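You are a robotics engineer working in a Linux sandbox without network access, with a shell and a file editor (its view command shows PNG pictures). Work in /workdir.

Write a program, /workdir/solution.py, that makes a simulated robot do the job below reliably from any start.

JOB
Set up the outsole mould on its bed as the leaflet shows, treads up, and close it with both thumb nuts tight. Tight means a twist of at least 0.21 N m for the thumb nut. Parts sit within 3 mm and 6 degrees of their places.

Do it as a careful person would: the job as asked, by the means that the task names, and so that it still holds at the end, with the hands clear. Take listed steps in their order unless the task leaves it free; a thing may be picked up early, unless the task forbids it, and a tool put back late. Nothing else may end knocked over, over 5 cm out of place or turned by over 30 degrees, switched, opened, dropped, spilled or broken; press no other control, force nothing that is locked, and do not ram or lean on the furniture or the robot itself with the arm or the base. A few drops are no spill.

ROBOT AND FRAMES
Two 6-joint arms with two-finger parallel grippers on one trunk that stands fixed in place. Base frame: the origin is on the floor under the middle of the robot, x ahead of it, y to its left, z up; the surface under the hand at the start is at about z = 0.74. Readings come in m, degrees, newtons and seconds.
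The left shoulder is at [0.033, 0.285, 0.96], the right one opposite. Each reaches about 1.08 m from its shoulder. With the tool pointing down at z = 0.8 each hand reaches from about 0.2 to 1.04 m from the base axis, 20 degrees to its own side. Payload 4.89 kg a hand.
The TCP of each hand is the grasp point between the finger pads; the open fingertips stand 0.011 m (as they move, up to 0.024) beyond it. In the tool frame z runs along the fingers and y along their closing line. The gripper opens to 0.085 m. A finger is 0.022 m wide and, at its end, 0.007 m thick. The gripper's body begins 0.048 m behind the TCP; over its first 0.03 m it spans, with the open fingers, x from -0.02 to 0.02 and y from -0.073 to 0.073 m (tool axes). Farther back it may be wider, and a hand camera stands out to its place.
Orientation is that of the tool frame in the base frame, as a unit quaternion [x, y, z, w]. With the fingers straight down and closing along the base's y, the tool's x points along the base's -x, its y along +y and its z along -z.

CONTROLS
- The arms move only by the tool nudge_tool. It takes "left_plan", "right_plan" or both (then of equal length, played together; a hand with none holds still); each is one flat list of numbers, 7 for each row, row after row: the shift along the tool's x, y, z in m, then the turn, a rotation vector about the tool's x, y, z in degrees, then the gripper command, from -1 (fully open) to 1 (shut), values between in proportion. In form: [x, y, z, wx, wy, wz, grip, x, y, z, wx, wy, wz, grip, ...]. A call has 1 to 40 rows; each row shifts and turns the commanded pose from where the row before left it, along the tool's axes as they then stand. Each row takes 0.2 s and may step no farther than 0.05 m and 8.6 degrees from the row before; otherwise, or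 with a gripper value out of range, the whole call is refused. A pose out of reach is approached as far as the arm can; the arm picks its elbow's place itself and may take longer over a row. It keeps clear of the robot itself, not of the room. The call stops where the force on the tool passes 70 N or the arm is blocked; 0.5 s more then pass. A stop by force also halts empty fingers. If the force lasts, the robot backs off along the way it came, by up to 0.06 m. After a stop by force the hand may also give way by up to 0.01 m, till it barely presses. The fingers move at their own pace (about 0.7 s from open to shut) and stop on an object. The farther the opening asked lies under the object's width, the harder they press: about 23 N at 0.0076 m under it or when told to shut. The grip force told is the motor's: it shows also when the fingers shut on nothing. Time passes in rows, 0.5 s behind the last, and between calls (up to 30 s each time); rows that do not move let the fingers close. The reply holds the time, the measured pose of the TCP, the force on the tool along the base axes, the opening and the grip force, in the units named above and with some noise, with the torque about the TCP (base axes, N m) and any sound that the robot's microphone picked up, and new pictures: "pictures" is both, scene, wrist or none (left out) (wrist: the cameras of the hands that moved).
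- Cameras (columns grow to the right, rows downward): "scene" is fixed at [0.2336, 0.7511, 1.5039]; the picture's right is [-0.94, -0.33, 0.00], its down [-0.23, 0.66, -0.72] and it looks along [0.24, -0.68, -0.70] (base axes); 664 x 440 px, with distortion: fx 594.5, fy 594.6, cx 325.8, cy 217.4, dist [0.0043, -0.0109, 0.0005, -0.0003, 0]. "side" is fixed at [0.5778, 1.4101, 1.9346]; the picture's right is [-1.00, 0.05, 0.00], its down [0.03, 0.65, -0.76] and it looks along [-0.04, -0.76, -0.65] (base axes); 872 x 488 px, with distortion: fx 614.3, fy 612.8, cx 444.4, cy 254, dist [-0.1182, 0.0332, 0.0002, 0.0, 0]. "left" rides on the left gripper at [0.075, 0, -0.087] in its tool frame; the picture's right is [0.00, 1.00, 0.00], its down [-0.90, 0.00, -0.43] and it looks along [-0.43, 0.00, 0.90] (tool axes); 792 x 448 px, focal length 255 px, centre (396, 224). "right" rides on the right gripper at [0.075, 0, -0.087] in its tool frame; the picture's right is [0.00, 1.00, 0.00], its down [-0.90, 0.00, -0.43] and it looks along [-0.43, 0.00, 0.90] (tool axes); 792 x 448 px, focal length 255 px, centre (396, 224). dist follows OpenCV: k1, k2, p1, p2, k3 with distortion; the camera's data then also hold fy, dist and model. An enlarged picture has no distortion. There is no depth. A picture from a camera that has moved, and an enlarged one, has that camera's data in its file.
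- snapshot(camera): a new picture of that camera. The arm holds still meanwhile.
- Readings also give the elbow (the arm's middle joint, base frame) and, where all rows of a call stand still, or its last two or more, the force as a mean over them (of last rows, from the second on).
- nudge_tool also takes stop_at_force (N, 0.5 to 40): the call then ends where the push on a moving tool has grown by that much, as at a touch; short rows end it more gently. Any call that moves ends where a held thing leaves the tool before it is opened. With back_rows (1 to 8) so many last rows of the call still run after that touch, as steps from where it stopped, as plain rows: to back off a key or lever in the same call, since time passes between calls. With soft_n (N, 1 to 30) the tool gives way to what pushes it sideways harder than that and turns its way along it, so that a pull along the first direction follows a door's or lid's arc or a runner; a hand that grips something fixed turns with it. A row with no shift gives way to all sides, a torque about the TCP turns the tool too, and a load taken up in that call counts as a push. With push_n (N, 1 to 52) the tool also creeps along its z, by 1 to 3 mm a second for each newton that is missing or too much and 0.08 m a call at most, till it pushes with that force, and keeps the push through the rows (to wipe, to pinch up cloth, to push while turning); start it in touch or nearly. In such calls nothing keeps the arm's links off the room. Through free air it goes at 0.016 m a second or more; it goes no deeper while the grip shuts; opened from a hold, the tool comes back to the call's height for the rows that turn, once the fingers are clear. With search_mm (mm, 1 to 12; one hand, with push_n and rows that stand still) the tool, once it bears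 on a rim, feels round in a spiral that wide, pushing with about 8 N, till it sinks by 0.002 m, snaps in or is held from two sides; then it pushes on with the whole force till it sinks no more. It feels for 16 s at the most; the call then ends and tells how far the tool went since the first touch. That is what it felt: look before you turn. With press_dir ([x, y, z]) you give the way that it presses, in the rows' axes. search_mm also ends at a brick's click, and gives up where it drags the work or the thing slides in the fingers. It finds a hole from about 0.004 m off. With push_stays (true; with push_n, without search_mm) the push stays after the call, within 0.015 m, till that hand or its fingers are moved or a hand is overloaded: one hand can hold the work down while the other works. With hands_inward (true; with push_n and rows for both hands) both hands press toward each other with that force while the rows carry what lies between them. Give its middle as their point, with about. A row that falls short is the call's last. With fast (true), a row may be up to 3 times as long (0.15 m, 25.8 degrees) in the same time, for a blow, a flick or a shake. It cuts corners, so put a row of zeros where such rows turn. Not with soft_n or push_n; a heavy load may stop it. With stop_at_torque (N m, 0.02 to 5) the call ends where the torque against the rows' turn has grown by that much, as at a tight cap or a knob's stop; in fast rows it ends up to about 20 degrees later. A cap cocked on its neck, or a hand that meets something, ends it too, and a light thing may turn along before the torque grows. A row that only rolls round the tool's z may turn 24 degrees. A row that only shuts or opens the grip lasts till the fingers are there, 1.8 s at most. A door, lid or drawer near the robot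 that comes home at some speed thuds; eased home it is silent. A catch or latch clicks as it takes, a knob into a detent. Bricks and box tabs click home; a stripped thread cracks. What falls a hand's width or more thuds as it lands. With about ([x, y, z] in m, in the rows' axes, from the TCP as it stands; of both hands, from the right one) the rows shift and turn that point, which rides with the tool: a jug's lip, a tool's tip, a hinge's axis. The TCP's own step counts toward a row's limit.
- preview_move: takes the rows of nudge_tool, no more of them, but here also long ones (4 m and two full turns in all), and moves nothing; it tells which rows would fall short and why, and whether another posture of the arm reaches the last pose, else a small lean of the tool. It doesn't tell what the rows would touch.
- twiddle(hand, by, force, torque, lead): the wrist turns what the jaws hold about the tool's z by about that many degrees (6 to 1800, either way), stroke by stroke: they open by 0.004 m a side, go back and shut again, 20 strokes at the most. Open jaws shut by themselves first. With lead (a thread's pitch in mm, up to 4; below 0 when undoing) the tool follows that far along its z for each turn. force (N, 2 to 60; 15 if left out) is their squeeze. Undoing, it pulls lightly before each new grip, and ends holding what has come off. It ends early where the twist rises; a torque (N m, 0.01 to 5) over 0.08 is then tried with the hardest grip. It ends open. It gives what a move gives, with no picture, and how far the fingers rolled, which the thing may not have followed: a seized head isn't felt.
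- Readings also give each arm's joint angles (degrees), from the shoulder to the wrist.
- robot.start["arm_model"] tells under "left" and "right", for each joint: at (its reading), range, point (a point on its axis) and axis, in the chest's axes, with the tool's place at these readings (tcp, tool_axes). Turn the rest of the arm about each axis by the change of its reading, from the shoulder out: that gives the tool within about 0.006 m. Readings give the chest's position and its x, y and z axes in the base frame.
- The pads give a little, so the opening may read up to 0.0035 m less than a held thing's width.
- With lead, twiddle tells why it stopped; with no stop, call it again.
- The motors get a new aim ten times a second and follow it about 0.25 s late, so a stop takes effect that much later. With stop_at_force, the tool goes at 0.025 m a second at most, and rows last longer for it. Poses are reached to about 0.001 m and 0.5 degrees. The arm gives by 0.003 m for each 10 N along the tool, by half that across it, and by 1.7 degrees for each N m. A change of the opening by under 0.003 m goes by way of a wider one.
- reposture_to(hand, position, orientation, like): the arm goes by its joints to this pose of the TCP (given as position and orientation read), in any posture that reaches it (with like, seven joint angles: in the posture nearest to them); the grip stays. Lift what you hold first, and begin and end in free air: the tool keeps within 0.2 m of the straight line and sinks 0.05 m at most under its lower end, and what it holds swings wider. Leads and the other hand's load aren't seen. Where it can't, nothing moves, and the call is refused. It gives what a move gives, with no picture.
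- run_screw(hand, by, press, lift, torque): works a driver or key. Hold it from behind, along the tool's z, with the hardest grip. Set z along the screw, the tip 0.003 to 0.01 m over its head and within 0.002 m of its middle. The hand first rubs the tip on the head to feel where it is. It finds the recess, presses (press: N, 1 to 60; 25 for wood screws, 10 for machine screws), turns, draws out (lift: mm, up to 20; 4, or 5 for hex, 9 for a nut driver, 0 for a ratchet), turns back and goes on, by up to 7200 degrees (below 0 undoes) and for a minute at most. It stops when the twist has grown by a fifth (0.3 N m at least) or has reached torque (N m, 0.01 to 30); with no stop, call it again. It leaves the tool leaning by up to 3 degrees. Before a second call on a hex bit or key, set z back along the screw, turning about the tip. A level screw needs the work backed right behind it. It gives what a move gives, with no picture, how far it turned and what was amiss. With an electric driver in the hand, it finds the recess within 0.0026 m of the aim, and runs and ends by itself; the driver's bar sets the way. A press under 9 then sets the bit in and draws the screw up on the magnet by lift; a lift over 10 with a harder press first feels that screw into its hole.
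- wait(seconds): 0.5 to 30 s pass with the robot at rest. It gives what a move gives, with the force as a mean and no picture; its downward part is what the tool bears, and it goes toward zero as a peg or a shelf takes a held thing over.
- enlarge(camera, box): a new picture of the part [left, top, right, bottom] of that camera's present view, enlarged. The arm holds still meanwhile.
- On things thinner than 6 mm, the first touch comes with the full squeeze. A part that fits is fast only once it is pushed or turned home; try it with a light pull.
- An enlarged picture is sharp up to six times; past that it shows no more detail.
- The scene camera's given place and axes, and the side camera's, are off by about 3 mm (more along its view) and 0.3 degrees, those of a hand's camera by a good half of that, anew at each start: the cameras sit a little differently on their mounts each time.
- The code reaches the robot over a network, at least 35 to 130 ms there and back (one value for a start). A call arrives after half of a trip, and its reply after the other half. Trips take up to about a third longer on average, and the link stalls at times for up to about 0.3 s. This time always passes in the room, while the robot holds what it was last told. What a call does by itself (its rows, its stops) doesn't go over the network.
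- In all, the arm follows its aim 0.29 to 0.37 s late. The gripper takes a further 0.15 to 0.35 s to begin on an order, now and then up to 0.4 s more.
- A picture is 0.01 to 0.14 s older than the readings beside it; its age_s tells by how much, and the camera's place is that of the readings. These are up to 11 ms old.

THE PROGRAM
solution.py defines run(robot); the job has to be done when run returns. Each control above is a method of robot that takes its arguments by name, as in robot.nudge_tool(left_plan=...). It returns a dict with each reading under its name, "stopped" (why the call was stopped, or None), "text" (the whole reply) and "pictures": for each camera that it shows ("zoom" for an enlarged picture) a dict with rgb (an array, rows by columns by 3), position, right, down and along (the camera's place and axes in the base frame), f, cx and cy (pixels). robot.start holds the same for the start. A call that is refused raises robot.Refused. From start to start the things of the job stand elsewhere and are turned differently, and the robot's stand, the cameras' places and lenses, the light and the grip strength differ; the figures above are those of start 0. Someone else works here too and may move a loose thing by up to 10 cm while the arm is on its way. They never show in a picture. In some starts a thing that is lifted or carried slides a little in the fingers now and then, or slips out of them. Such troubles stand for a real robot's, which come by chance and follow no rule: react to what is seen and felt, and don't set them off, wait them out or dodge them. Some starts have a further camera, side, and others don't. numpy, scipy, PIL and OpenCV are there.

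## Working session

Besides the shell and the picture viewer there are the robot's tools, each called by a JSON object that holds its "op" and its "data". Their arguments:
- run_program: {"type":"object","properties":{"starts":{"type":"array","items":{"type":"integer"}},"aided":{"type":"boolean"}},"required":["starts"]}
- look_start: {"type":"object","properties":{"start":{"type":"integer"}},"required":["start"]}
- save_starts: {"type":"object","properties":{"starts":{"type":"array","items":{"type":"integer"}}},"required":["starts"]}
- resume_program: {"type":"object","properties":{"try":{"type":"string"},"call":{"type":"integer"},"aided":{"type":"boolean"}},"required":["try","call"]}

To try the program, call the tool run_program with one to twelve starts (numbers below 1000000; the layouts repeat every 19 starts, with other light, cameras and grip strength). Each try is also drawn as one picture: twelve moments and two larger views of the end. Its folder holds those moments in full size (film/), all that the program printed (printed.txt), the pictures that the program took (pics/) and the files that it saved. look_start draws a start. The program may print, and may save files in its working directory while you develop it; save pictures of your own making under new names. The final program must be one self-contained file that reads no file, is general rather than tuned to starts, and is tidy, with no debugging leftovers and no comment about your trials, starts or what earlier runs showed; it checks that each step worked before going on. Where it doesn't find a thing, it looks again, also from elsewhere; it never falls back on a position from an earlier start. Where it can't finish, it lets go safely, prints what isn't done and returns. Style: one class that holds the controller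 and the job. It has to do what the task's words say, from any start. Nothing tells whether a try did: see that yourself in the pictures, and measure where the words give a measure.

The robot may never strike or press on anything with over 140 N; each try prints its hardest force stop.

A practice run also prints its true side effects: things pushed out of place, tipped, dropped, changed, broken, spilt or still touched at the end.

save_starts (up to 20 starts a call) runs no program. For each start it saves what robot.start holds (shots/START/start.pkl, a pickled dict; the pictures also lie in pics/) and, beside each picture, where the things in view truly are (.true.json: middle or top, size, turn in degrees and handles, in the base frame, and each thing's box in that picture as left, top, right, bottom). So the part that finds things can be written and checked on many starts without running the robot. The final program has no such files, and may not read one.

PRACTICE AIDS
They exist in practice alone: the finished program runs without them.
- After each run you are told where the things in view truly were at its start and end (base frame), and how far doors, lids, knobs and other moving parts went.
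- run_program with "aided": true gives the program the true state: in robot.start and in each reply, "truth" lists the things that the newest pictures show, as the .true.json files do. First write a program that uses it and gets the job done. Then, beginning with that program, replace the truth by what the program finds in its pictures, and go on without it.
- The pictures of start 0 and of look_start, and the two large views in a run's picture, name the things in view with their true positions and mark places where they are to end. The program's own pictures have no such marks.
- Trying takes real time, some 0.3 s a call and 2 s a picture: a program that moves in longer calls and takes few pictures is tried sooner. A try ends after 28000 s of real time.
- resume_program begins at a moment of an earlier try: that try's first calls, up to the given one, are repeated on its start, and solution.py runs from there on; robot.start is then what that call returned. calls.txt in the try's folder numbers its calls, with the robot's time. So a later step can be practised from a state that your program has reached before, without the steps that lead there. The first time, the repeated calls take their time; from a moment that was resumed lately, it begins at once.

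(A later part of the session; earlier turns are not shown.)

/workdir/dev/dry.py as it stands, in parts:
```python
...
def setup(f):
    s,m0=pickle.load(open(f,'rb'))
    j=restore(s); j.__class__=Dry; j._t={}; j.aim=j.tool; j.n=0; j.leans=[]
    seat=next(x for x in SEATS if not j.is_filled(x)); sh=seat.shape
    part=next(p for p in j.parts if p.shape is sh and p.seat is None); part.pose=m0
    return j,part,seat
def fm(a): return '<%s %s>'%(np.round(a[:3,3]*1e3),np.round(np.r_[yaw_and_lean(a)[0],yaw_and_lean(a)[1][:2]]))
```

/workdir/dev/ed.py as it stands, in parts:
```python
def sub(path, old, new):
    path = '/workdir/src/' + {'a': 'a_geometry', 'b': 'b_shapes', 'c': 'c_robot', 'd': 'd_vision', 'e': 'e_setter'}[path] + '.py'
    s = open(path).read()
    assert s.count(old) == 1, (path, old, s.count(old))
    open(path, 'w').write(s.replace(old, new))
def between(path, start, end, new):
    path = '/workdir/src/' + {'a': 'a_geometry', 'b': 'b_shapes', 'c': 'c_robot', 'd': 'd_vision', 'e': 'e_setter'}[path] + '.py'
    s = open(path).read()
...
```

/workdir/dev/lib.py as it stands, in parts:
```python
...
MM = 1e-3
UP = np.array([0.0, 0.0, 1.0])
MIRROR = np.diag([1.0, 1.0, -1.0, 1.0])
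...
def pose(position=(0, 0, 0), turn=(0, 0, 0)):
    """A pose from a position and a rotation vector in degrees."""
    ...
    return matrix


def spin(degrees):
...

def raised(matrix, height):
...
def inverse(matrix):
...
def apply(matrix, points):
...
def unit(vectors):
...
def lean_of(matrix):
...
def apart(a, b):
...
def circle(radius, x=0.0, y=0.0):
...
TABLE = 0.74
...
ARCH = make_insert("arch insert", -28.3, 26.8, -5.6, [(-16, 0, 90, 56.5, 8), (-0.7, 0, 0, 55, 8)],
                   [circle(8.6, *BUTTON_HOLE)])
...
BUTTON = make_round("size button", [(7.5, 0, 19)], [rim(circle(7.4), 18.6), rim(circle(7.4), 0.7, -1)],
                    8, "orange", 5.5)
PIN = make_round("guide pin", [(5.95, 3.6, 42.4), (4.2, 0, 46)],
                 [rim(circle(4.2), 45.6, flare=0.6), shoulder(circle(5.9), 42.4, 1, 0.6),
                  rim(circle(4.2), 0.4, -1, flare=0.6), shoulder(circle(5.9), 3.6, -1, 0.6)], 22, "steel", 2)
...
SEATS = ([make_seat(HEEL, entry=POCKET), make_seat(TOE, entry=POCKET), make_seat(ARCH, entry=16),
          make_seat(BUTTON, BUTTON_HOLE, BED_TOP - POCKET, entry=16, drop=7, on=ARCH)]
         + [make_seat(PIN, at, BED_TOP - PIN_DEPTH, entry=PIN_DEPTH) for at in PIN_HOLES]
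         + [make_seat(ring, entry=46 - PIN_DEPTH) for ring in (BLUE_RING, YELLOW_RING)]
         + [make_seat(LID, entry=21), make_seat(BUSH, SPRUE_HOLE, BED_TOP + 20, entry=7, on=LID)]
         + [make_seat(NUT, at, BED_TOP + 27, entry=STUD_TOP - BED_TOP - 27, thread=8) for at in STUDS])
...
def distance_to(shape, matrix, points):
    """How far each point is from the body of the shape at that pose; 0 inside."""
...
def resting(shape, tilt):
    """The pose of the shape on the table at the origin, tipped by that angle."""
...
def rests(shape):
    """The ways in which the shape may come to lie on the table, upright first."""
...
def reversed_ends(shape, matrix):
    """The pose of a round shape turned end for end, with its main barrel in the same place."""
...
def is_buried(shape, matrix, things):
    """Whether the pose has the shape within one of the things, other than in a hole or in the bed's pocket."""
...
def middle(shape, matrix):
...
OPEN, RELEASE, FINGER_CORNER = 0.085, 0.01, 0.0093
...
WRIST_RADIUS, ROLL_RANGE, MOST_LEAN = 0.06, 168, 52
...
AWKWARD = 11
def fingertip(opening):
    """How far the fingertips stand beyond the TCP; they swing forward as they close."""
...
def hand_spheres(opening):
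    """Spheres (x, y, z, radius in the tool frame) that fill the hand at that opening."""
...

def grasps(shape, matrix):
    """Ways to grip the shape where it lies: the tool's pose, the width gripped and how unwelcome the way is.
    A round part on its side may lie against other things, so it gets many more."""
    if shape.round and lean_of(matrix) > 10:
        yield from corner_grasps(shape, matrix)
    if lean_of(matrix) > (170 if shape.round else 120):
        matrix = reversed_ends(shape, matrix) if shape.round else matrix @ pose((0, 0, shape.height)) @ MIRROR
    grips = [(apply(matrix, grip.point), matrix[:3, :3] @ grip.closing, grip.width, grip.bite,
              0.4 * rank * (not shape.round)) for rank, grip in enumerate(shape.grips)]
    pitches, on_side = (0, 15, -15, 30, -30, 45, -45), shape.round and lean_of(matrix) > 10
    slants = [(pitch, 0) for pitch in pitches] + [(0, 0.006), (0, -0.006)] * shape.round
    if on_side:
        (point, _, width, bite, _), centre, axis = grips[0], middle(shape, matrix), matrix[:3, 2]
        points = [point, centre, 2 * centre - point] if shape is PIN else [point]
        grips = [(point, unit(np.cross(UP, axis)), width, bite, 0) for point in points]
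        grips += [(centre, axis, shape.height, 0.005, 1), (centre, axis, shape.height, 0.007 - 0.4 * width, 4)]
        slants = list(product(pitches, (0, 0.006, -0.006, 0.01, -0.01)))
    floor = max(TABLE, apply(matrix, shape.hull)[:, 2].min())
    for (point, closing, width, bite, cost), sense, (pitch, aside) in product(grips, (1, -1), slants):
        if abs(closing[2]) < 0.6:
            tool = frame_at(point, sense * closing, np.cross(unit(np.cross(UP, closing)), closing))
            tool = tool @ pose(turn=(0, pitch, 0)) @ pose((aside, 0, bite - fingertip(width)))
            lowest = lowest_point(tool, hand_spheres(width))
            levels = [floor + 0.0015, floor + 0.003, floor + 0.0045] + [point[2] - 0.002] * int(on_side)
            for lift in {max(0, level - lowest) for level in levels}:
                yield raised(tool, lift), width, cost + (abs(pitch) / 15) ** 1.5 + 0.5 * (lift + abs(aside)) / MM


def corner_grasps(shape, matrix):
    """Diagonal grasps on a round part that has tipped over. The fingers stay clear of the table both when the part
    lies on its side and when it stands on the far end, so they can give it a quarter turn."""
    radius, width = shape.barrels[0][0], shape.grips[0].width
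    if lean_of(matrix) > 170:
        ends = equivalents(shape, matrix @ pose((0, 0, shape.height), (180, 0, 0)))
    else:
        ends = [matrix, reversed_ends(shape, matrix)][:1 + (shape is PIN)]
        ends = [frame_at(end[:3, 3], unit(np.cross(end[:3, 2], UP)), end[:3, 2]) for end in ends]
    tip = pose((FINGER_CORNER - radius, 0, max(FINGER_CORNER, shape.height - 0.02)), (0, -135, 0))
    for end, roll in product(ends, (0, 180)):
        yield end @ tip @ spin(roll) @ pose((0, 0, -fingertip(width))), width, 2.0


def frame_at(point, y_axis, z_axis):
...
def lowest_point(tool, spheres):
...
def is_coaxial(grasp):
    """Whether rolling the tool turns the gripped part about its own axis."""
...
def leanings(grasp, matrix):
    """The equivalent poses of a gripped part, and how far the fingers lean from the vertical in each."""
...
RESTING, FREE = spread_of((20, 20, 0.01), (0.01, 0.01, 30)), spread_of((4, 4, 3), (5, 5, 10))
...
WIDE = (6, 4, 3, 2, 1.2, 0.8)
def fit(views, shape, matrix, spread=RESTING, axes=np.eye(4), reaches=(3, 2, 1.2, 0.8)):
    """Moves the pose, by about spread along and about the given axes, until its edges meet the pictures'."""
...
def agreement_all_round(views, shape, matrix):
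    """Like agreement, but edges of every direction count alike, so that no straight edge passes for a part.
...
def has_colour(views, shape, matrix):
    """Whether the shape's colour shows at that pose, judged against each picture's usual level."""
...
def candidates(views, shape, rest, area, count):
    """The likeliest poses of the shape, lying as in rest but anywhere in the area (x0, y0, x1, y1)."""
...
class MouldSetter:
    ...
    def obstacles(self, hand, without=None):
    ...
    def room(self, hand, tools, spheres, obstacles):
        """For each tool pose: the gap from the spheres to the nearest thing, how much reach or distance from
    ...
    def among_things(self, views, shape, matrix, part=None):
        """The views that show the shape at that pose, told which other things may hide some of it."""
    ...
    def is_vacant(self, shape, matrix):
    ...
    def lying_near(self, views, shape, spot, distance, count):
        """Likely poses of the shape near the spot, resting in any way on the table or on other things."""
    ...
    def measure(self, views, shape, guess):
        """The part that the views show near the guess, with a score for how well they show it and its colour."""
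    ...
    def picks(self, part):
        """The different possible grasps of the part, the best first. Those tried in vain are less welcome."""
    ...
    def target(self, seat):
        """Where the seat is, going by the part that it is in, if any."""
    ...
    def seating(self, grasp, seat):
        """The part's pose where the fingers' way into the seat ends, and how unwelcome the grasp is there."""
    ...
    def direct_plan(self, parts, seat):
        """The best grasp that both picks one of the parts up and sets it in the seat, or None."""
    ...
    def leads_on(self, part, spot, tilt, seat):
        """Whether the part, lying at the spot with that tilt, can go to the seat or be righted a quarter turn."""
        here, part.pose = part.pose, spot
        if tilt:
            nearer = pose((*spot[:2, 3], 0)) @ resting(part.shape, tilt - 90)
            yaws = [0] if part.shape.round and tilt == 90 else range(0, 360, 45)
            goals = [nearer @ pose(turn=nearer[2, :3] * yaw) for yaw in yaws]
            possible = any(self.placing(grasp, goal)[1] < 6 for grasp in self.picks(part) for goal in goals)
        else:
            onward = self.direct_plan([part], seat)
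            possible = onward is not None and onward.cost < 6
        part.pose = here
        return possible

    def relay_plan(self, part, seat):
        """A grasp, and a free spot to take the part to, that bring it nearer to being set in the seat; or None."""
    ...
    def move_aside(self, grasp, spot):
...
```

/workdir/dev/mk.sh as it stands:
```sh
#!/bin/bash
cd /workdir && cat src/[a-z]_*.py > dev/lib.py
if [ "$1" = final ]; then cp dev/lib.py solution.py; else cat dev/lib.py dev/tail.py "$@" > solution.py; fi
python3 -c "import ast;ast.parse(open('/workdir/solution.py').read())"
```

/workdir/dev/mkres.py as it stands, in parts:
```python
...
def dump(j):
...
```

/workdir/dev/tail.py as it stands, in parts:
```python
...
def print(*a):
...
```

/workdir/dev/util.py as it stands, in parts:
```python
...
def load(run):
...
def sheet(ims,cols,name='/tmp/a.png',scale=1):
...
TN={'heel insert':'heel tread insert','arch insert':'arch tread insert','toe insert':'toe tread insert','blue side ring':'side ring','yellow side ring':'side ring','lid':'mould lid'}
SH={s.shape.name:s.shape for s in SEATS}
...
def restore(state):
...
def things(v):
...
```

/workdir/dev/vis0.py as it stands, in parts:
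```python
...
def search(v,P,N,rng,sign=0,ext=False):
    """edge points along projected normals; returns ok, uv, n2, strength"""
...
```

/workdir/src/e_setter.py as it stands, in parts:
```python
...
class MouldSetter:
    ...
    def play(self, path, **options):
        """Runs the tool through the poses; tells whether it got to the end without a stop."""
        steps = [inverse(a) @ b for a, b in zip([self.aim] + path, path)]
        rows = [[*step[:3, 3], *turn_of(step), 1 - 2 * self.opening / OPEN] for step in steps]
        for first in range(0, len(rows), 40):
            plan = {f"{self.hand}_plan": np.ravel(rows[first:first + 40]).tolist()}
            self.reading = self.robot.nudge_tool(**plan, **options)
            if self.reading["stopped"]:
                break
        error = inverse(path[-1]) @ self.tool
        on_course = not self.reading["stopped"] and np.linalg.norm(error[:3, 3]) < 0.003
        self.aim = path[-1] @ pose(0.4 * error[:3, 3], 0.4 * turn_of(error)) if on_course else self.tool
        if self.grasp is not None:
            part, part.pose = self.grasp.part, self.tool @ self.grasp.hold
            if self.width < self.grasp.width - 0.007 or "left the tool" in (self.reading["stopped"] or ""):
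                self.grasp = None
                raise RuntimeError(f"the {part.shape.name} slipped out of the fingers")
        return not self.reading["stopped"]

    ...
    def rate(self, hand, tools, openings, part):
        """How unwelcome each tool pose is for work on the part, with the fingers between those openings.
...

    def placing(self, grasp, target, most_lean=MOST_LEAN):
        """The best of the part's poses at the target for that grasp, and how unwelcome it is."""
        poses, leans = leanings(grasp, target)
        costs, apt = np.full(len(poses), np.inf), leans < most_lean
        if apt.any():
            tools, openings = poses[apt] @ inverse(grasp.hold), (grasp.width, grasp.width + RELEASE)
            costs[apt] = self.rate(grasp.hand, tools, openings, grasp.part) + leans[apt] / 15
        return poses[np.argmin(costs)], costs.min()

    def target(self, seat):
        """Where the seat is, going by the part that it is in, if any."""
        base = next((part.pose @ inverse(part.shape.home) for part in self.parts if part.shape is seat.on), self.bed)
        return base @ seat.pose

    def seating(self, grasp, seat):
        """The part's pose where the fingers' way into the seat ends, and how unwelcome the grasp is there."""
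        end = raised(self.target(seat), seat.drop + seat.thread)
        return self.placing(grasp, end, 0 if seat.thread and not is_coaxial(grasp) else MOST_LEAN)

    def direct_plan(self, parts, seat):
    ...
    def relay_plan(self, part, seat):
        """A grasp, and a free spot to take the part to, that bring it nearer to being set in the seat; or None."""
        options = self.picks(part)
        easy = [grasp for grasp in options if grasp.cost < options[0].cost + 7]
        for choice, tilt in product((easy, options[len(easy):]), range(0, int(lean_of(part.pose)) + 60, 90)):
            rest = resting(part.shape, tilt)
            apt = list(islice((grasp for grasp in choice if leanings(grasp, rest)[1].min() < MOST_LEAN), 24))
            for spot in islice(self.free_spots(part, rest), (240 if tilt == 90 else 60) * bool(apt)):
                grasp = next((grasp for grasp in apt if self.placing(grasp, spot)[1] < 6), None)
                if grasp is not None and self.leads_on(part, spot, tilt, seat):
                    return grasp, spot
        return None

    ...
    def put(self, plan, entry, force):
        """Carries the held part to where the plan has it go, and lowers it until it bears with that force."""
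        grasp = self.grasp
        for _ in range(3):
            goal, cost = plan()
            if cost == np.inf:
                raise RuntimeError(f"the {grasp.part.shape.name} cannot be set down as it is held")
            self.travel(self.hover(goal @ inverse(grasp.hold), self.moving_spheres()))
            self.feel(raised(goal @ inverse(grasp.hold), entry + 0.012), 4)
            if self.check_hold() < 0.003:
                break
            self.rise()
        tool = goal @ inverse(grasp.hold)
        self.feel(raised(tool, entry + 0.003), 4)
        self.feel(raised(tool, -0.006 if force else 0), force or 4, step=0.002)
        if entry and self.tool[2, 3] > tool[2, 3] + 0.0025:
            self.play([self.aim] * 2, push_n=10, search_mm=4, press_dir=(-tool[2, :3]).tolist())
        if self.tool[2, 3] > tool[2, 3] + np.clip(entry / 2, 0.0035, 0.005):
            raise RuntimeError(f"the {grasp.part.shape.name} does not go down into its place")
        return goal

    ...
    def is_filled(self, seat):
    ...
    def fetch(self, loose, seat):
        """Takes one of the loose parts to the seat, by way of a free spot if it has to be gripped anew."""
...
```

```bash
cd /workdir/dev; grep -v "joints allow" ../runs/018_start145/log.txt | grep -B12 "SAID.*not between" | cut -c1-200; cat > t42.py <<'E'
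from util import *
d,V=load('018_start145')
sel=[v for v in V if 'reach' in v.by and 415<v.call<426]+[v for v in V if 'hunt' in v.by and 505<v.call<552][-3:]
print([(v.number,v.call) for v in sel], d['bed'][:3,3])
for v in sel[:2]:
    print([ (t['centre'],t['yaw'],t['tilt']) for t in things(v) if t['name']=='guide pin'])
sheet([v.rgb[...,::-1] for v in sel[:4]],2,scale=0.7)
E
PYTHONPATH=.:$PYTHONPATH python3 t42.py
```

```text
      direct_plan [guide pin<[ 674.9 -195.3  745.4] [90.6 -2.4 27.9]>] guide pin<[ 78. -47.  13.] [0. 0. 0.]>
      relay_plan guide pin<[ 674.9 -195.3  745.4] [90.6 -2.4 27.9]> guide pin<[ 78. -47.  13.] [0. 0. 0.]>
      = relay_plan [{part=guide pin<[ 674.9 -195.3  745.4] [90.6 -2.4 27.9]> hand=right width=0.0460 hold=<[-0.4 23.1 29.1] [  25.8 -113.   113. ]> cost=24.2498}, <[ 630.  -199.9  745.8] [90.  0.  0.]
      move_aside {part=guide pin<[ 674.9 -195.3  745.4] [90.6 -2.4 27.9]> hand=right width=0.0460 hold=<[-0.4 23.1 29.1] [  25.8 -113.   113. ]> cost=24.2498} <[ 630.  -199.9  745.8] [90.  0.  0.]>
       pick {part=guide pin<[ 674.9 -195.3  745.4] [90.6 -2.4 27.9]> hand=right width=0.0460 hold=<[-0.4 23.1 29.1] [  25.8 -113.   113. ]> cost=24.2498}
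        reach {part=guide pin<[ 674.9 -195.3  745.4] [90.6 -2.4 27.9]> hand=right width=0.0460 hold=<[-0.4 23.1 29.1] [  25.8 -113.   113. ]> cost=24.2498}
         #420 t=900 nudge r 12  -> <[ 659.6 -223.   841.2] [ 16.4  12.4 -43.3]> w=62.1 g=0 F=[0.0, 0.2, 0.25] T=[0.0, 0.03, -0.04] 
         #421 view164
         #422 t=904 nudge r 20 {'stop_at_force': 4} -> <[ 662.2 -223.3  766.3] [ 15.9  12.1 -43.4]> w=62.1 g=0 F=[0.46, 0.02, -0.01] T=[0.02, 0.0, -0.03] 
        SEEN guide pin 0.83 <[ 675.1 -195.4  745.4] [90.6 -2.7 27.6]>
        #423 t=906 nudge r 2  -> <[ 662.2 -223.3  766.4] [ 15.9  12.1 -43.4]> w=0.0 g=34 F=[0.09, 0.09, -0.12] T=[0.01, -0.02, 0.0] 
        #424 t=908 nudge r 2  -> <[ 662.2 -223.3  766.4] [ 15.9  12.1 -43.4]> w=62.2 g=0 F=[-0.12, 0.07, -0.06] T=[0.01, -0.01, -0.03] 
   SAID Looking again: the guide pin is not between the fingers.
[(164, 421), (221, 547), (222, 549), (223, 551)] [0.67 0.   0.74]
[([0.681, -0.217, 0.746], 16.0, 90), ([0.717, -0.078, 0.776], -19.0, 0), ([0.623, 0.078, 0.776], 35.0, 0), ([0.717, 0.078, 0.776], -95.0, 0)]
[([0.686, -0.224, 0.746], 16.0, 90), ([0.717, -0.078, 0.776], -19.0, 0), ([0.623, 0.078, 0.776], 35.0, 0), ([0.717, 0.078, 0.776], -95.0, 0)]
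```

View /tmp/a.png

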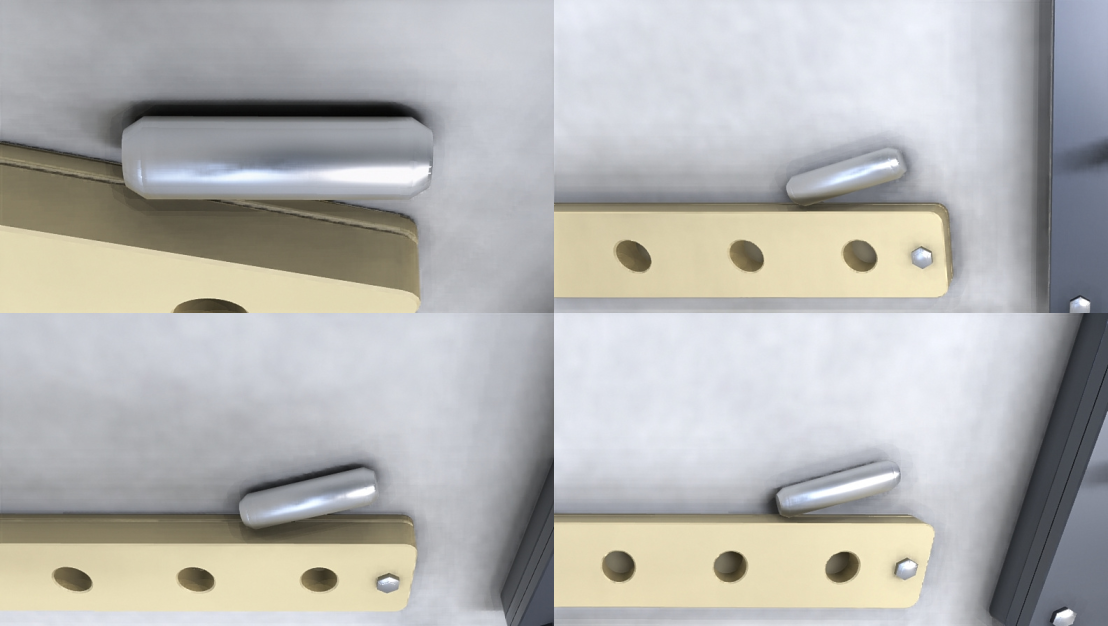

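```bash
cd /workdir; f(){ grep -v "joints allow" runs/$1/log.txt | grep "SAID\|DROP\|HOLD\|SITS\|SEEN\|PART\|= relay\|= direct\|= hunt\|stopped\|search" ; }; f 018_start141 | grep "arch\|SAID\|stopped\|search" | cut -c1-235 | sed -n 12,34p; echo; f 018_start139 | grep "arch\|SAID" | cut -c1-235 | sed -n 5,22p
```

```text
      HOLD arch insert [0.89 0.91] [ 0.27 -0.03 -0.12] [-0.02  0.12 -0.01]
      #220 t=514 nudge r 9 {'stop_at_force': 3} -> <[ 425.8 -117.1  781.7] [ -3.2  -8.5 -44.4]> w=55.1 g=19 F=[-0.4, 0.8, 1.1] T=[-0.03, -0.04, 0.02] stopped in row 5 (right hand): the force on the tool changed by as much as was asked;
     DROP toppled arch insert
   SAID Looking again: toppled on purpose.
     PART arch insert<[ 414.3 -116.8  755.6] [78.2  0.2  0.8]>
      = relay_plan [{part=arch insert<[ 414.3 -116.8  755.6] [78.2  0.2  0.8]> hand=right width=0.0550 hold=<[-2.9  0.1 13.3] [-35.8  35.8 -84.7]> cost=6.2068}, <[ 409.9 -119.8  770.1] [89.6 -8.8  0. ]>] 
        SEEN arch insert 0.74 <[ 414.7 -116.5  755.6] [78.2  0.2  0.8]>
        HOLD arch insert [0.58 0.95] [ 5.18 -0.04  2.07] [-0.23  9.31  0.25]
        HOLD arch insert [0.96 1.  ] [ 0.07 -0.02 -0.03] [-0.06 -0.05  0.22]
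        #288 t=671 nudge r 9 {'stop_at_force': 3} -> <[ 409.6 -109.8  784.5] [ 83.  -35.1  -1.6]> w=55.1 g=20 F=[-0.8, 0.5, 0.7] T=[0.02, 0.0, 0.01] stopped in row 3 (right hand): the force on the tool changed by as much as was asked; 
   SAID Looking again: the arch insert does not go down into its place.
     PART arch insert<[ 417.3 -112.9  755.9] [77.2  0.3  0.9]>
      = relay_plan [{part=arch insert<[ 417.3 -112.9  755.9] [77.2  0.3  0.9]> hand=left width=0.0550 hold=<[-2.9  0.  13.3] [-35.9  35.9 -84.7]> cost=6.4781}, <[ 409.9 -119.8  770.1] [89.6 -8.8  0. ]>] 
        SEEN arch insert 0.76 <[ 417.1 -112.6  755.9] [77.9  0.3  0.9]>
        HOLD arch insert [0.64 0.95] [ 3.61 -0.03  2.94] [-0.32  6.9   0.43]
        HOLD arch insert [1. 1.] [ 0.09 -0.04  0.03] [-0.16  0.35  0.59]
        #351 t=828 nudge l 9 {'stop_at_force': 3} -> <[ 408.5 -109.5  784.4] [ 83.8 -37.3  -1.6]> w=54.9 g=20 F=[0.7, 1.0, -0.3] T=[0.02, 0.0, 0.01] stopped in row 4 (left hand): the force on the tool changed by as much as was asked; t
       = direct_plan {part=arch insert<[ 409.9 -119.8  740. ] [ 0.  0. 60.]> hand=left width=0.0565 hold=<[-15.3   0.   27.7] [ 0.  0. -0.]> cost=3.3849} 
      = relay_plan [{part=arch insert<[ 409.9 -119.8  770.1] [89.6 -8.8  0. ]> hand=right width=0.0550 hold=<[ 8.5 -0.  24.5] [-90.  -0.  45.]> cost=7.0453}, <[ 409.9 -119.8  740. ] [ 0.  0. 60.]>] 
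        SEEN arch insert 0.26 <[ 411.5 -116.8  770.1] [ 89.3 -11.2  -2.4]>
   SAID Looking again: the arch insert is no longer where it was.
     PART arch insert<[ 409.3 -111.4  769.6] [89.2 -7.   1.4]>
       = direct_plan {part=arch insert<[ 409.9 -119.8  740. ] [ 0.  0. 60.]> hand=right width=0.0565 hold=<[-15.3   0.   27.7] [ 0.  0. -0.]> cost=3.3515} 

      HOLD arch insert [0.98 0.98] [ 0.52 -0.17 -0.29] [-0.   -0.01 -0.15]
      HOLD arch insert [0.95 0.96] [ 0.34  0.   -0.15] [ 0.01  0.24 -0.  ]
     DROP toppled arch insert
   SAID Looking again: toppled on purpose.
     PART arch insert<[ 507.7 -272.9  756. ] [168.5  -0.    0.6]>
      = relay_plan [{part=arch insert<[ 507.7 -272.9  756. ] [168.5  -0.    0.6]> hand=right width=0.0565 hold=<[-15.3  -0.   11.9] [  -0.9    0.  -180. ]> cost=0.5343}, <[ 509.8 -279.6  756. ] [-41.2   0.   -0. ]>] 
        SEEN arch insert 0.85 <[ 507.7 -273.3  756. ] [168.4  -0.    0.6]>
        HOLD arch insert [0.87 0.91] [ 0.39 -0.76 -0.22] [ 0.01 -1.12 -0.01]
        HOLD arch insert [0.76 0.76] [-0.66  0.05  0.13] [-0.06  0.58 -0.19]
      = relay_plan [{part=arch insert<[ 509.8 -279.6  756. ] [-41.2   0.   -0. ]> hand=right width=0.0565 hold=<[15.3 -0.  11.7] [-0.  0. -0.]> cost=0.6019}, <[ 509.8 -279.6  756. ] [-41.2   0.   -0. ]>] 
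        SEEN arch insert 0.96 <[ 510.5 -279.8  756. ] [-41.2   0.    0. ]>
        HOLD arch insert [0.91 0.91] [ 0.9   0.36 -0.14] [-0.04 -0.22  0.19]
        HOLD arch insert [0.83 0.83] [ 0.07 -0.02 -0.2 ] [ 0.03 -0.23 -0.35]
      = relay_plan [{part=arch insert<[ 509.8 -279.6  756. ] [-41.2   0.   -0. ]> hand=left width=0.0565 hold=<[15.3 -0.  11.7] [-0.  0. -0.]> cost=0.8167}, <[ 509.8 -279.6  756. ] [-41.2   0.   -0. ]>] 
        SEEN arch insert 0.98 <[ 510.  -279.1  756. ] [-41.9   0.    0. ]>
        HOLD arch insert [0.87 0.87] [ 0.48  0.58 -0.17] [ 0.02 -0.31 -0.31]
        HOLD arch insert [0.88 0.94] [-0.01  0.12 -0.1 ] [ 0.02  0.07 -0.33]
      = relay_plan [{part=arch insert<[ 509.8 -279.6  756. ] [-41.2   0.   -0. ]> hand=left width=0.0550 hold=<[ 2.8 -0.  13.2] [-35.2 -35.2  84.9]> cost=7.9232}, <[ 509.8 -279.6  770.1] [ 85.  -32.  -23.5]>] 
```

```bash
cd /workdir/dev; grep -v "joints allow" ../runs/018_start143/log.txt | grep -B9 "SAID.*cannot be set" | cut -c1-200; cat > t43.py <<'E'
from util import *
d=pickle.load(open('/workdir/runs/018_start143/log.pkl','rb'))
st=[s for s in d['states'] if s['call']<374 and s['step']=='fill'][-1]
j=restore(st); v=[v for v in d['views'] if v['call']<=374][-1]
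j.hand='right'; j.aim=v['tool']; b=[p for p in j.parts if p.shape is BUTTON][0]
seat=[s for s in SEATS if s.shape is BUTTON][0]
print(v['held'][1][:3,3]*1e3, lean_of(v['held'][1]))
for dy in (0,1.58e-3):
  h=v['held'][1].copy(); h[:3,3]+=[0,dy,0]
  j.grasp=Record(part=b,hand='right',width=0.015,hold=h); j.opening=0
  print(j.seating(j.grasp,seat)[1])
  end=raised(j.target(seat),seat.drop); poses,leans=leanings(j.grasp,end); tools=poses@inverse(h)
  g,s,r=j.room('right',tools,np.vstack([hand_spheres(0.015),hand_spheres(0.025)]),j.obstacles('right',b))
  print(g.max()*1e3,s.min())
print([ (p.shape.name,p.pose[:3,3],lean_of(p.pose)) for p in j.parts if p.shape is ARCH])
E
PYTHONPATH=.:$PYTHONPATH python3 t43.py; cat t23.py; cat dry.py
```

```text
         #371 t=850 nudge r 19 {'stop_at_force': 4} -> <[ 546.2 -405.7  771. ] [-14.8  -0.1   0.2]> w=31.3 g=0 F=[-0.23, 0.17, -0.02] T=[0.0, -0.02, -0.01] 
        SEEN size button 0.94 <[ 543.4 -407.3  740. ] [-0. -0.  0.]>
        #372 t=852 nudge r 2  -> <[ 546.2 -405.8  771.1] [-14.8   0.3  -0. ]> w=14.6 g=41 F=[-0.22, -0.07, 0.05] T=[-0.02, -0.02, 0.0] 
        #373 t=854 nudge r 11  -> <[ 546.2 -405.9  855.2] [-14.8   0.3  -0. ]> w=14.6 g=40 F=[0.08, -0.22, -0.13] T=[-0.01, 0.02, -0.01] 
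        check_hold
         #374 view139
        HOLD size button [0.63 0.69] [-0.02  1.58  0.04] [0.   0.01 0.  ]
        = check_hold 0.0016 
       put f 0.0090 0
   SAID Looking again: the size button cannot be set down as it is held.
[ 2.28 -2.38 31.09] 179.6562377459764
inf
-2.679162962528175 0.2209909935183757
inf
-2.688563282622064 0.2209108562774711
[('arch insert', array([0.62, 0.  , 0.76]), np.float64(0.0049197917976125))]
"""dry run of fetch for fallen parts with a perfect robot"""
from util import *
import lib; lib.top_evidence=lambda *a: 0
import sys,os
rng=np.random.default_rng(int(sys.argv[1]))
if not os.path.exists('/tmp/states.pkl'):
    S=[]
    for run in R13:
        d=pickle.load(open(f'/workdir/runs/{run}/log.pkl','rb')); S+=[(run,s) for s in d['states'] if s['step']=='fill' and len(s['parts'])==14]
    pickle.dump(S,open('/tmp/states.pkl','wb'))
S=pickle.load(open('/tmp/states.pkl','rb'))
class Dry(MouldSetter):
    @property
    def tool(s): return getattr(s,'_t',{}).get(s.hand,tool_pose(WAITING_PLACE*(1,SIDE[s.hand],1)))
    @property
    def width(s): return s.grasp.width if s.grasp else s._w if s.opening==0 else s.opening
    def play(s,path,**o):
        s._t[s.hand]=s.aim=path[-1]
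        if s.grasp: s.grasp.part.pose=s.aim@s.grasp.hold
        return True
    def feel(s,goal,force,step=0.005): return s.play([raised(goal,0.006) if step<0.003 and force!=4 else goal])
    def look_at(s,p): return None
    def is_still_there(s,p,v): return True
    def check_hold(s): return 0
    def pick(s,g): s._w=g.width-0.001; s.n+=1; s.leans.append(round(180-lean_of(g.part.pose@inverse(g.hold)))); super().pick(g)
    def twist(s,*a,**k): s.release()
res=Counter(); t00=time.time()
while time.time()-t00<float(sys.argv[2]):
    run,s=S[rng.integers(len(S))]
    j=restore(s); j.__class__=Dry; j._t={}; j.aim=j.tool; j.n=0; j.leans=[]
    seat=next(x for x in SEATS if not j.is_filled(x)); sh=seat.shape
    if not sh.round and rng.random()<0.9: continue
    part=next(p for p in j.parts if p.shape is sh and p.seat is None)
    if any(lean_of(p.pose)>2 or p.seat is None and p.pose[2,3]>0.76 for p in j.parts): continue
    t=rng.random()*1.1; spot=part.pose[:3,3]*(1-t)+j.target(seat)[:3,3]*t+rng.normal(0,0.03,3); spot[2]=0
    R=rests(sh); k=rng.integers(len(R))
    if sh.round and k==0 and rng.random()<0.7: continue
    m=pose(spot,(0,0,rng.uniform(0,360)))@R[k]
    if sh is BUTTON and rng.random()<0.4: m=reversed_ends(sh,m)
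    if np.abs(apply(inverse(j.bed),spot)[0])>0.53: continue
    th=j.obstacles('left',part); m2=settled(sh,m,th)
    if angle_between(m2[:3,2],m[:3,2])>(1 if sh.round else 20): continue
    part.pose=m2; m0=m2; kind='%s %d %s'%(sh.name,round(lean_of(m)),'table' if apply(m2,sh.hull)[:,2].min()<0.743 else 'on')
    t0=time.time()
    try: j.fetch([part],seat); out='ok'
    except RuntimeError as e:
        out=str(e); nm='/tmp/fail_%s_%d.pkl'%(sys.argv[1],sum(res.values())); pickle.dump((s,m0),open(nm,'wb')); out+=' '+nm
    res[kind,out=='ok']+=1
    if out!='ok' or time.time()-t0>15: print(kind,run[4:],s['call'],np.round(apply(inverse(j.bed),middle(sh,m0))*1e3),(inverse(j.bed)@m0)[:2,2],out,j.leans,'%.0fs'%(time.time()-t0),flush=True)
for k in sorted({k for k,_ in res}): print('SUM',k,res[k,True],res[k,False])
from util import *
import lib; lib.top_evidence=lambda *a: 0
class Dry(MouldSetter):
    @property
    def tool(s): return getattr(s,'_t',{}).get(s.hand,tool_pose(WAITING_PLACE*(1,SIDE[s.hand],1)))
    @property
    def width(s): return s.grasp.width if s.grasp else s._w if s.opening==0 else s.opening
    def play(s,path,**o):
        s._t[s.hand]=s.aim=path[-1]
        if s.grasp: s.grasp.part.pose=s.aim@s.grasp.hold
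        return True
    def feel(s,goal,force,step=0.005): return s.play([raised(goal,0.006) if step<0.003 and force!=4 else goal])
    def look_at(s,p): return None
    def is_still_there(s,p,v): return True
    def check_hold(s): return 0
    def pick(s,g): s._w=g.width-0.001; s.n+=1; s.leans.append(round(180-lean_of(g.part.pose@inverse(g.hold)))); super().pick(g)
    def twist(s,*a,**k): s.release()

def setup(f):
    s,m0=pickle.load(open(f,'rb'))
    j=restore(s); j.__class__=Dry; j._t={}; j.aim=j.tool; j.n=0; j.leans=[]
    seat=next(x for x in SEATS if not j.is_filled(x)); sh=seat.shape
    part=next(p for p in j.parts if p.shape is sh and p.seat is None); part.pose=m0
    return j,part,seat
def fm(a): return '<%s %s>'%(np.round(a[:3,3]*1e3),np.round(np.r_[yaw_and_lean(a)[0],yaw_and_lean(a)[1][:2]]))
```

```bash
cd /workdir/dev; grep -v "joints allow" ../runs/018_start143/log.txt | grep -B18 "SAID.*cannot be set" | head -10 | cut -c1-260; cat > t44.py <<'E'
import re,glob,numpy as np
# error of the tool after the feel in reach, against the plan
import pickle
from util import *
for f in sorted(glob.glob('/workdir/runs/01[78]_start*/log.txt')):
    L=[l for l in open(f) if 'joints allow' not in l]
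    out=[]
    for i,l in enumerate(L):
        m=re.search(r'^ *reach \{part=(.*?)<.*hold=<\[(.*?)\] \[(.*?)\]',l)
        if not m: continue
        hold=np.array(m[2].split(),float)
        for k in range(i+1,min(i+12,len(L))):
            s=re.search(r'SEEN .*?<\[(.*?)\] \[(.*?)\]',L[k])
            if s:
                t=re.search(r"stop_at_force.*<\[(.*?)\]",L[k-1])
                if t:
                    p=np.array(s[1].split(),float); tt=np.array(t[1].split(),float)
                    e=np.linalg.norm(p-tt)-np.linalg.norm(hold)
                    if abs(e)>1.2: out.append('%s %s %.1f'%(re.search(r'#\d+',L[k-1])[0],m[1],e))
                break
    print(f[14:26],out)
E
PYTHONPATH=.:$PYTHONPATH python3 t44.py
```

```text
    fill size button<[-0.9  0.  19. ] [0. 0. 0.]>
     fetch [size button<[ 543.7 -407.4  740. ] [-0.  0. -0.]>] size button<[-0.9  0.  19. ] [0. 0. 0.]>
      direct_plan [size button<[ 543.7 -407.4  740. ] [-0.  0. -0.]>] size button<[-0.9  0.  19. ] [0. 0. 0.]>
      = direct_plan {part=size button<[ 543.7 -407.4  740. ] [-0.  0. -0.]> hand=right width=0.0150 hold=<[-0.   0.  35.5] [-15.  -0.  -0.]> cost=3.7124} 
      set_in {part=size button<[ 543.7 -407.4  740. ] [-0.  0. -0.]> hand=right width=0.0150 hold=<[-0.   0.  35.5] [-15.  -0.  -0.]> cost=3.7124} size button<[-0.9  0.  19. ] [0. 0. 0.]>
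       pick {part=size button<[ 543.7 -407.4  740. ] [-0.  0. -0.]> hand=right width=0.0150 hold=<[-0.   0.  35.5] [-15.  -0.  -0.]> cost=3.7124}
        reach {part=size button<[ 543.7 -407.4  740. ] [-0.  0. -0.]> hand=right width=0.0150 hold=<[-0.   0.  35.5] [-15.  -0.  -0.]> cost=3.7124}
         #369 t=846 nudge r 14  -> <[ 543.  -408.3  850.1] [-14.8  -0.1   0.2]> w=31.3 g=0 F=[-0.05, -0.37, -0.04] T=[-0.02, 0.04, 0.03] 
         #370 view138
         #371 t=850 nudge r 19 {'stop_at_force': 4} -> <[ 546.2 -405.7  771. ] [-14.8  -0.1   0.2]> w=31.3 g=0 F=[-0.23, 0.17, -0.02] T=[0.0, -0.02, -0.01] 
017_start127 ['#330 thumb nut 1.9']
017_start128 []
017_start129 []
017_start130 ['#240 guide pin 1.4', '#298 lid 1.8', '#316 sprue bush 1.5', '#329 sprue bush -1.5']
017_start131 []
017_start132 []
017_start133 ['#280 yellow side ring -1.2', '#374 sprue bush 2.2', '#502 thumb nut 2.2', '#512 thumb nut 1.4']
017_start134 ['#81 toe insert 1.3', '#380 thumb nut -1.3']
017_start135 ['#518 sprue bush 1.4']
017_start136 ['#333 sprue bush 1.7']
017_start137 ['#303 lid 1.2', '#423 thumb nut -1.7']
017_start138 ['#155 arch insert 1.7', '#168 arch insert 1.5']
018_start128 ['#69 heel insert 2.9', '#194 heel insert -1.7']
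018_start131 ['#264 arch insert -1.3', '#277 arch insert 1.9']
018_start139 ['#70 heel insert 2.5', '#393 arch insert -1.7', '#461 guide pin -1.3', '#554 sprue bush 1.4']
018_start141 ['#621 lid 1.6']
018_start143 ['#371 size button -4.3', '#512 blue side ring 3.4', '#606 thumb nut 1.2']
018_start145 ['#333 guide pin 1.3']
```

```bash
cd /workdir/dev; cat > e52.py <<'E'
from ed import *
sub('e','''        on_course = not self.reading["stopped"] and np.linalg.norm(error[:3, 3]) < 0.003
''','''        on_course = not self.reading["stopped"] and "push_n" not in options and np.linalg.norm(error[:3, 3]) < 0.008
''')
between('c','def grasps(','def corner_grasps','''def grasps(shape, matrix):
    """Ways to grip the shape where it lies: the tool's pose, the width gripped and how unwelcome the way is."""
    if shape.round and lean_of(matrix) > 10:
        yield from corner_grasps(shape, matrix)
    if lean_of(matrix) > (170 if shape.round else 120):
        matrix = reversed_ends(shape, matrix) if shape.round else matrix @ pose((0, 0, shape.height)) @ MIRROR
    on_side = shape.round and lean_of(matrix) > 10
    floor = max(TABLE, apply(matrix, shape.hull)[:, 2].min())
    grips = side_grips(shape, matrix) if on_side else [
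        (apply(matrix, grip.point), matrix[:3, :3] @ grip.closing, grip.width, grip.bite, 0.4 * rank * (not shape.round))
        for rank, grip in enumerate(shape.grips)]
    pitches = (0, 15, -15, 30, -30, 45, -45)
    slants = list(product(pitches, (0, 0.006, -0.006, 0.01, -0.01) if on_side else [0]))
    slants += [(0, 0.006), (0, -0.006)] * (shape.round and not on_side)
    for (point, closing, width, bite, cost), sense, (pitch, aside) in product(grips, (1, -1), slants):
        if abs(closing[2]) < 0.6:
            tool = frame_at(point, sense * closing, np.cross(unit(np.cross(UP, closing)), closing))
            tool = tool @ pose(turn=(0, pitch, 0)) @ pose((aside, 0, bite - fingertip(width)))
            lowest = lowest_point(tool, hand_spheres(width))
            levels = [floor + 0.0015, floor + 0.003, floor + 0.0045] + [point[2] - 0.002] * int(on_side)
            for lift in {max(0, level - lowest) for level in levels}:
                if not on_side or pads_meet(shape, inverse(raised(tool, lift)) @ matrix, width):
                    yield raised(tool, lift), width, cost + (abs(pitch) / 15) ** 1.5 + 0.5 * (lift + abs(aside)) / MM


def side_grips(shape, matrix):
    """Grips (point, direction of closing, width, bite, cost) on a round part on its side. It may have rolled
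    against other things, so it can be taken across or from end to end, a pin also askew."""
    grip, centre, axis = shape.grips[0], middle(shape, matrix), matrix[:3, 2]
    point = apply(matrix, grip.point)
    grips = [(at, unit(np.cross(UP, axis)), grip.width, grip.bite, 0)
             for at in ([point, centre, 2 * centre - point] if shape is PIN else [point])]
    grips += [(centre, apply(spin(skew), axis), shape.height, 0.005, 1 + abs(skew) / 5)
              for skew in ((0, 8, -8, 16, -16, 22, -22) if shape is PIN else [0])]
    return grips + [(centre, axis, shape.height, 0.007 - 0.4 * grip.width, 4)]


def pads_meet(shape, hold, width):
    """Whether the pads have enough of a round part between them: some of its axis, or both its ends."""
    (_, foot, top), lengthwise = shape.barrels[0], abs(hold[1, 2]) > 0.7
    x, _, z = apply(hold, np.linspace(*((0, shape.height) if lengthwise else (foot + MM, top - MM)), 9)[:, None] * UP).T
    outside = np.hypot(np.maximum(np.abs(x) - 0.007, 0), np.maximum(z - fingertip(width) + 0.004, 0)) - 0.004
    return outside.max() < shape.barrels[:, 0].min() - 0.003 if lengthwise else outside.min() < -0.0015


''')
between('e','    def placing(','    def target(','''    def placing(self, grasp, target):
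        """The best of the part's poses at the target for that grasp, and how unwelcome it is.
        With the part in the hand, where it may have swung, the fingers may lean farther."""
        poses, leans = leanings(grasp, target)
        costs, apt = np.full(len(poses), np.inf), leans < MOST_LEAN + 15 * (self.grasp is not None)
        if apt.any():
            tools, openings = poses[apt] @ inverse(grasp.hold), (grasp.width, grasp.width + RELEASE)
            costs[apt] = self.rate(grasp.hand, tools, openings, grasp.part) + leans[apt] / 15
        return poses[np.argmin(costs)], costs.min()

''')
sub('e','''        return self.placing(grasp, end, 0 if seat.thread and not is_coaxial(grasp) else MOST_LEAN)
''','''        return (end, np.inf) if seat.thread and not is_coaxial(grasp) else self.placing(grasp, end)
''')
sub('e','grasp.cost < options[0].cost + 7]','grasp.cost < max(AWKWARD, options[0].cost + 7)]')
sub('e','tool[2, 3] + np.clip(entry / 2, 0.0035, 0.005):','tool[2, 3] + (np.clip(entry / 2, 0.0035, 0.005) if entry else 0.008):')
E
PYTHONPATH=.:$PYTHONPATH python3 e52.py && ./mk.sh; grep -n "entry - seat.drop" ../src/e_setter.py; cat > t45.py <<'E'
"""dry run: round parts lying against fixtures and other parts"""
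from dry import *
import sys
rng=np.random.default_rng(int(sys.argv[1])); S=pickle.load(open('/tmp/states.pkl','rb'))
res=Counter(); t00=time.time()
while time.time()-t00<float(sys.argv[2]):
    run,s=S[rng.integers(len(S))]
    j=restore(s); j.__class__=Dry; j._t={}; j.aim=j.tool; j.n=0; j.leans=[]
    seat=next(x for x in SEATS if not j.is_filled(x)); sh=seat.shape
    if not sh.round or (len(sys.argv)>3 and sys.argv[3] not in sh.name): continue
    part=next(p for p in j.parts if p.shape is sh and p.seat is None)
    if any(lean_of(p.pose)>2 or p.seat is None and p.pose[2,3]>0.76 for p in j.parts): continue
    t=rng.random(); spot=part.pose[:3,3]*(1-t)+j.target(seat)[:3,3]*t+rng.normal(0,0.03,3); spot[2]=0
    m=pose(spot,(0,0,rng.uniform(0,360)))@rests(sh)[1]
    th=j.obstacles('left',part)[:-1]
    pts=np.vstack([np.c_[circle(r*1e3)*MM,np.full(48,z)] for r,a,b in sh.barrels for z in np.linspace(a,b,5)])
    gap=lambda m: min((distance_to(*x,apply(m,pts)).min(),x[0].name) for x in th)
    if gap(m)[0]<0.002: continue
    way=unit(np.cross(m[:3,2],UP))*rng.choice([-1,1])
    for k in range(150):
        if gap(m)[0]<0.0006: break
        m=pose(way*max(0.0005,gap(m)[0]-0.0004))@m
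        if apart(m,pose(spot+0.745*UP))>0.15: break
    if gap(m)[0]>0.0006: continue
    if rng.random()<0.5:
        best=m
        for a in np.arange(3,90,3)*rng.choice([-1,1]):
            c=middle(sh,m); n=pose(c,(0,0,a))@pose(-c)@m
            if gap(n)[0]<1e-4: break
            for k in range(40):
                if gap(n)[0]<0.0006: break
                n=pose(way*0.0005)@n
            if gap(n)[0]<0.0006: best=n
        m=best
    part.pose=m0=m; kind='%s %s'%(sh.name,gap(m)[1] if gap(m)[1] in('bed','pin rack','leaflet') else 'part')
    t0=time.time(); out=None
    for n in (0,2):
        j.setbacks[j.progress]=n
        try: j.fetch([part],seat); out='ok' if n==0 else 'late'; break
        except RuntimeError as e:
            out='no'; err=str(e)
            if j.n: break
    res[kind,out]+=1
    if out=='no':
        nm='/tmp/fail_%s_%d.pkl'%(sys.argv[1],sum(res.values())); pickle.dump((s,m0),open(nm,'wb'))
        print(kind,np.round(apply(inverse(j.bed),middle(sh,m0))*1e3),(inverse(j.bed)@m0)[:2,2],err[:25],j.leans,nm[10:-4],'%.0fs'%(time.time()-t0),flush=True)
for k in sorted({k for k,_ in res}): print('SUM',k,res[k,'ok'],res[k,'late'],res[k,'no'])
E
ls /tmp/states.pkl; export PYTHONPATH=.:$PYTHONPATH; (python3 t45.py 1 420 pin > /tmp/o1 2>&1 &) ; python3 t45.py 2 420 > /tmp/o2 2>&1; sleep 20; cat /tmp/o1 /tmp/o2 | cut -c1-150
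```

```text
595:        self.put(lambda: self.seating(grasp, seat), seat.entry - seat.drop - seat.thread, 0 if seat.drop else 8)
/tmp/states.pkl
guide pin part [186.  86.   6.] [0.6 0.8] there is no useful way to [0, 0, 0, 0, 0] 1_40 34s
SUM guide pin bed 24 0 0
SUM guide pin leaflet 8 0 0
SUM guide pin part 7 0 1
SUM guide pin pin rack 10 0 0
thumb nut pin rack [429.   4.  14.] [0.99 0.15] there is no useful way to [] 2_16 2s
thumb nut bed [156.  32.  15.] [ 0.93 -0.36] there is no useful way to [] 2_49 4s
SUM guide pin bed 12 0 0
SUM guide pin leaflet 4 0 0
SUM guide pin part 7 0 0
SUM guide pin pin rack 4 0 0
SUM size button bed 3 0 0
SUM size button leaflet 1 0 0
SUM size button pin rack 2 0 0
SUM sprue bush bed 1 1 0
SUM sprue bush leaflet 1 0 0
SUM sprue bush pin rack 1 1 0
SUM thumb nut bed 7 0 1
SUM thumb nut leaflet 2 0 0
SUM thumb nut pin rack 3 0 1
```

```bash
cd /workdir/dev; cat > t46.py <<'E'
from dry import *
import sys
j,part,seat=setup('/tmp/fail_%s.pkl'%sys.argv[1])
print(j.bed[:3,3],fm(part.pose))
for k in range(3):
    o=j.picks(part); print(len(o),[(g.hand,round(g.cost,1),round(leanings(g,resting(part.shape,0))[1].min())) for g in o if leanings(g,resting(part.shape,0))[1].min()<52][:6], round(o[0].cost,1))
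    g=j.direct_plan([part],seat); print('direct',g and g.cost)
    r=j.relay_plan(part,seat); print('relay',r[0].cost,fm(r[1]),lean_of(r[1])); j.move_aside(*r)
E
export PYTHONPATH=.:$PYTHONPATH; python3 t46.py 1_40 | cut -c1-250; grep -v "joints allow" ../runs/018_start145/log.txt | grep -A75 "SAID.*not between" | grep -v "view[0-9]*$\|nudge" | cut -c1-160 | head
```

```text
[ 0.77 -0.    0.74] <[ 837. -172.  746.] [-127.  -54.  -72.]>
127 [] 4.3
direct None
relay 4.346470184035903 <[ 890. -200.  746.] [180. -90.   0.]> 90.0
532 [('right', np.float64(11.7), 45), ('right', np.float64(11.7), 45), ('right', np.float64(11.9), 45), ('right', np.float64(11.9), 45), ('right', np.float64(12.4), 45), ('right', np.float64(12.5), 45)] 1.9
direct None
relay 1.9491727763905826 <[ 890. -200.  746.] [180. -90.   0.]> 90.0
532 [('right', np.float64(11.7), 45), ('right', np.float64(11.7), 45), ('right', np.float64(11.9), 45), ('right', np.float64(11.9), 45), ('right', np.float64(12.4), 45), ('right', np.float64(12.5), 45)] 2.9
direct None
relay 2.949172776390583 <[ 890. -200.  746.] [180. -90.   0.]> 90.0
   SAID Looking again: the guide pin is not between the fingers.
   let_go
    release
   survey
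    hunt guide pin [view165, view166, view167 ...16] [ 0.3  -0.58  1.04  0.53]
```

```bash
cd /workdir/dev; cat > e53.py <<'E'
from ed import *
sub('e','''            possible = any(self.placing(grasp, goal)[1] < 6 for grasp in self.picks(part) for goal in goals)
''','''            easy = [grasp for grasp in self.picks(part) if grasp.cost < AWKWARD - 1]
            possible = any(self.placing(grasp, goal)[1] < 6 for grasp in easy for goal in goals)
''')
E
export PYTHONPATH=.:$PYTHONPATH; python3 e53.py; ./mk.sh; python3 t46.py 1_40 2>&1 | cut -c1-150 | head -7; cat > t47.py <<'E'
from util import *
import sys
d,V=load(sys.argv[1]); c0=int(sys.argv[2])
st=[s for s in d['states'] if s['call']>=c0 and s['step']=='survey'][0]; nx=[s for s in d['states'] if s['call']>st['call']][0]
j=restore(st); vs=[v for v in V if st['call']<v.call<=nx['call']]
sh=SH[st['last'][0]]; j.parts=[p for p in j.parts if apart(p.pose,st['last'][1])>1e-6 or p.seat is not None]
sv=[v for v in vs if 'hunt' not in v.by]; hv=[v for v in vs if 'hunt' in v.by]
tr=[t for v in vs for t in things(v) if t['name']==TN.get(sh.name,sh.name)]
tr=min(tr,key=lambda t:np.linalg.norm(np.array(t['centre'])-st['last'][1][:3,3])); c=np.array(tr['centre']); print(tr['centre'],tr['yaw'],tr['tilt'],len(sv),len(hv))
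table=np.tile(j.bed[:2,3],2)+(-0.37,-0.58,0.37,0.53); views=sv+hv[:3]
gs=[g for rest in rests(sh) for g in candidates(sv,sh,rest,table,40) if j.is_vacant(sh,g)]; n1=len(gs)
spot=np.array([*j.last_handled.pose[:2,3],TABLE+0.02])
gs+=[j.last_handled.pose]+j.lying_near(views,sh,spot,0.15,8)
pool=[j.measure(views,sh,g) for g in gs]
for k,(g,p) in enumerate(zip(gs,pool)):
    if np.linalg.norm(middle(sh,g)-c)<0.012:
        near=j.among_things(views,sh,g); f=fit(near,sh,g,FREE,reaches=WIDE[2:])
        print(k<n1,np.round(middle(sh,g)*1e3),'%.0f'%lean_of(g),'->',np.round(middle(sh,p.pose)*1e3),'%.0f %.2f'%(lean_of(p.pose),p.score),has_colour(near,sh,f),is_buried(sh,f,near[0].things),'%.2f'%agreement_all_round(near,sh,f))
print([('%.2f'%p.score,np.round(middle(sh,p.pose)*1e3)) for p in sorted(pool,key=lambda p:-p.score)[:8]])
sheet([v.rgb[...,::-1] for v in hv[:12]],3,scale=0.45)
E
python3 t47.py 018_start145 424
```

```text
[ 0.77 -0.    0.74] <[ 837. -172.  746.] [-127.  -54.  -72.]>
127 [] 4.3
direct None
relay 4.346470184035903 <[ 890. -200.  746.] [-150.  -78.  -45.]> 90.0
537 [('right', np.float64(4.5), 45), ('left', np.float64(5.6), 45), ('right', np.float64(11.0), 45), ('right', np.float64(11.0), 45), ('right', np.flo
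direct 8.5763467198481
relay 4.512707862031164 <[ 890. -200.  740.] [  0.   0. 180.]> 0.00011459665254114654
[0.686, -0.224, 0.746] 16.0 90 16 21
True [ 681. -222.  746.] 90 -> [ 681. -223.  748.] 89 0.36 True False 0.36
False [ 681. -218.  746.] 89 -> [ 682. -219.  743.] 87 0.33 True False 0.33
False [ 681. -223.  753.] 72 -> [ 681. -225.  751.] 77 0.37 True False 0.37
False [ 683. -221.  751.] 76 -> [ 684. -222.  748.] 77 0.45 True False 0.45
False [ 680. -222.  746.] 90 -> [ 680. -224.  746.] 90 0.35 True False 0.35
False [ 678. -223.  746.] 90 -> [ 680. -224.  743.] 88 0.30 True False 0.30
[('0.45', array([ 684., -222.,  748.])), ('0.44', array([695., -47., 796.])), ('0.41', array([662., -47., 779.])), ('0.40', array([830., 365., 766.])), ('0.39', array([747., 544., 745.])), ('0.38', array([764., 124., 763.])), ('0.38', array([695., -54., 796.])), ('0.37', array([ 681., -225.,  751.]))]
```

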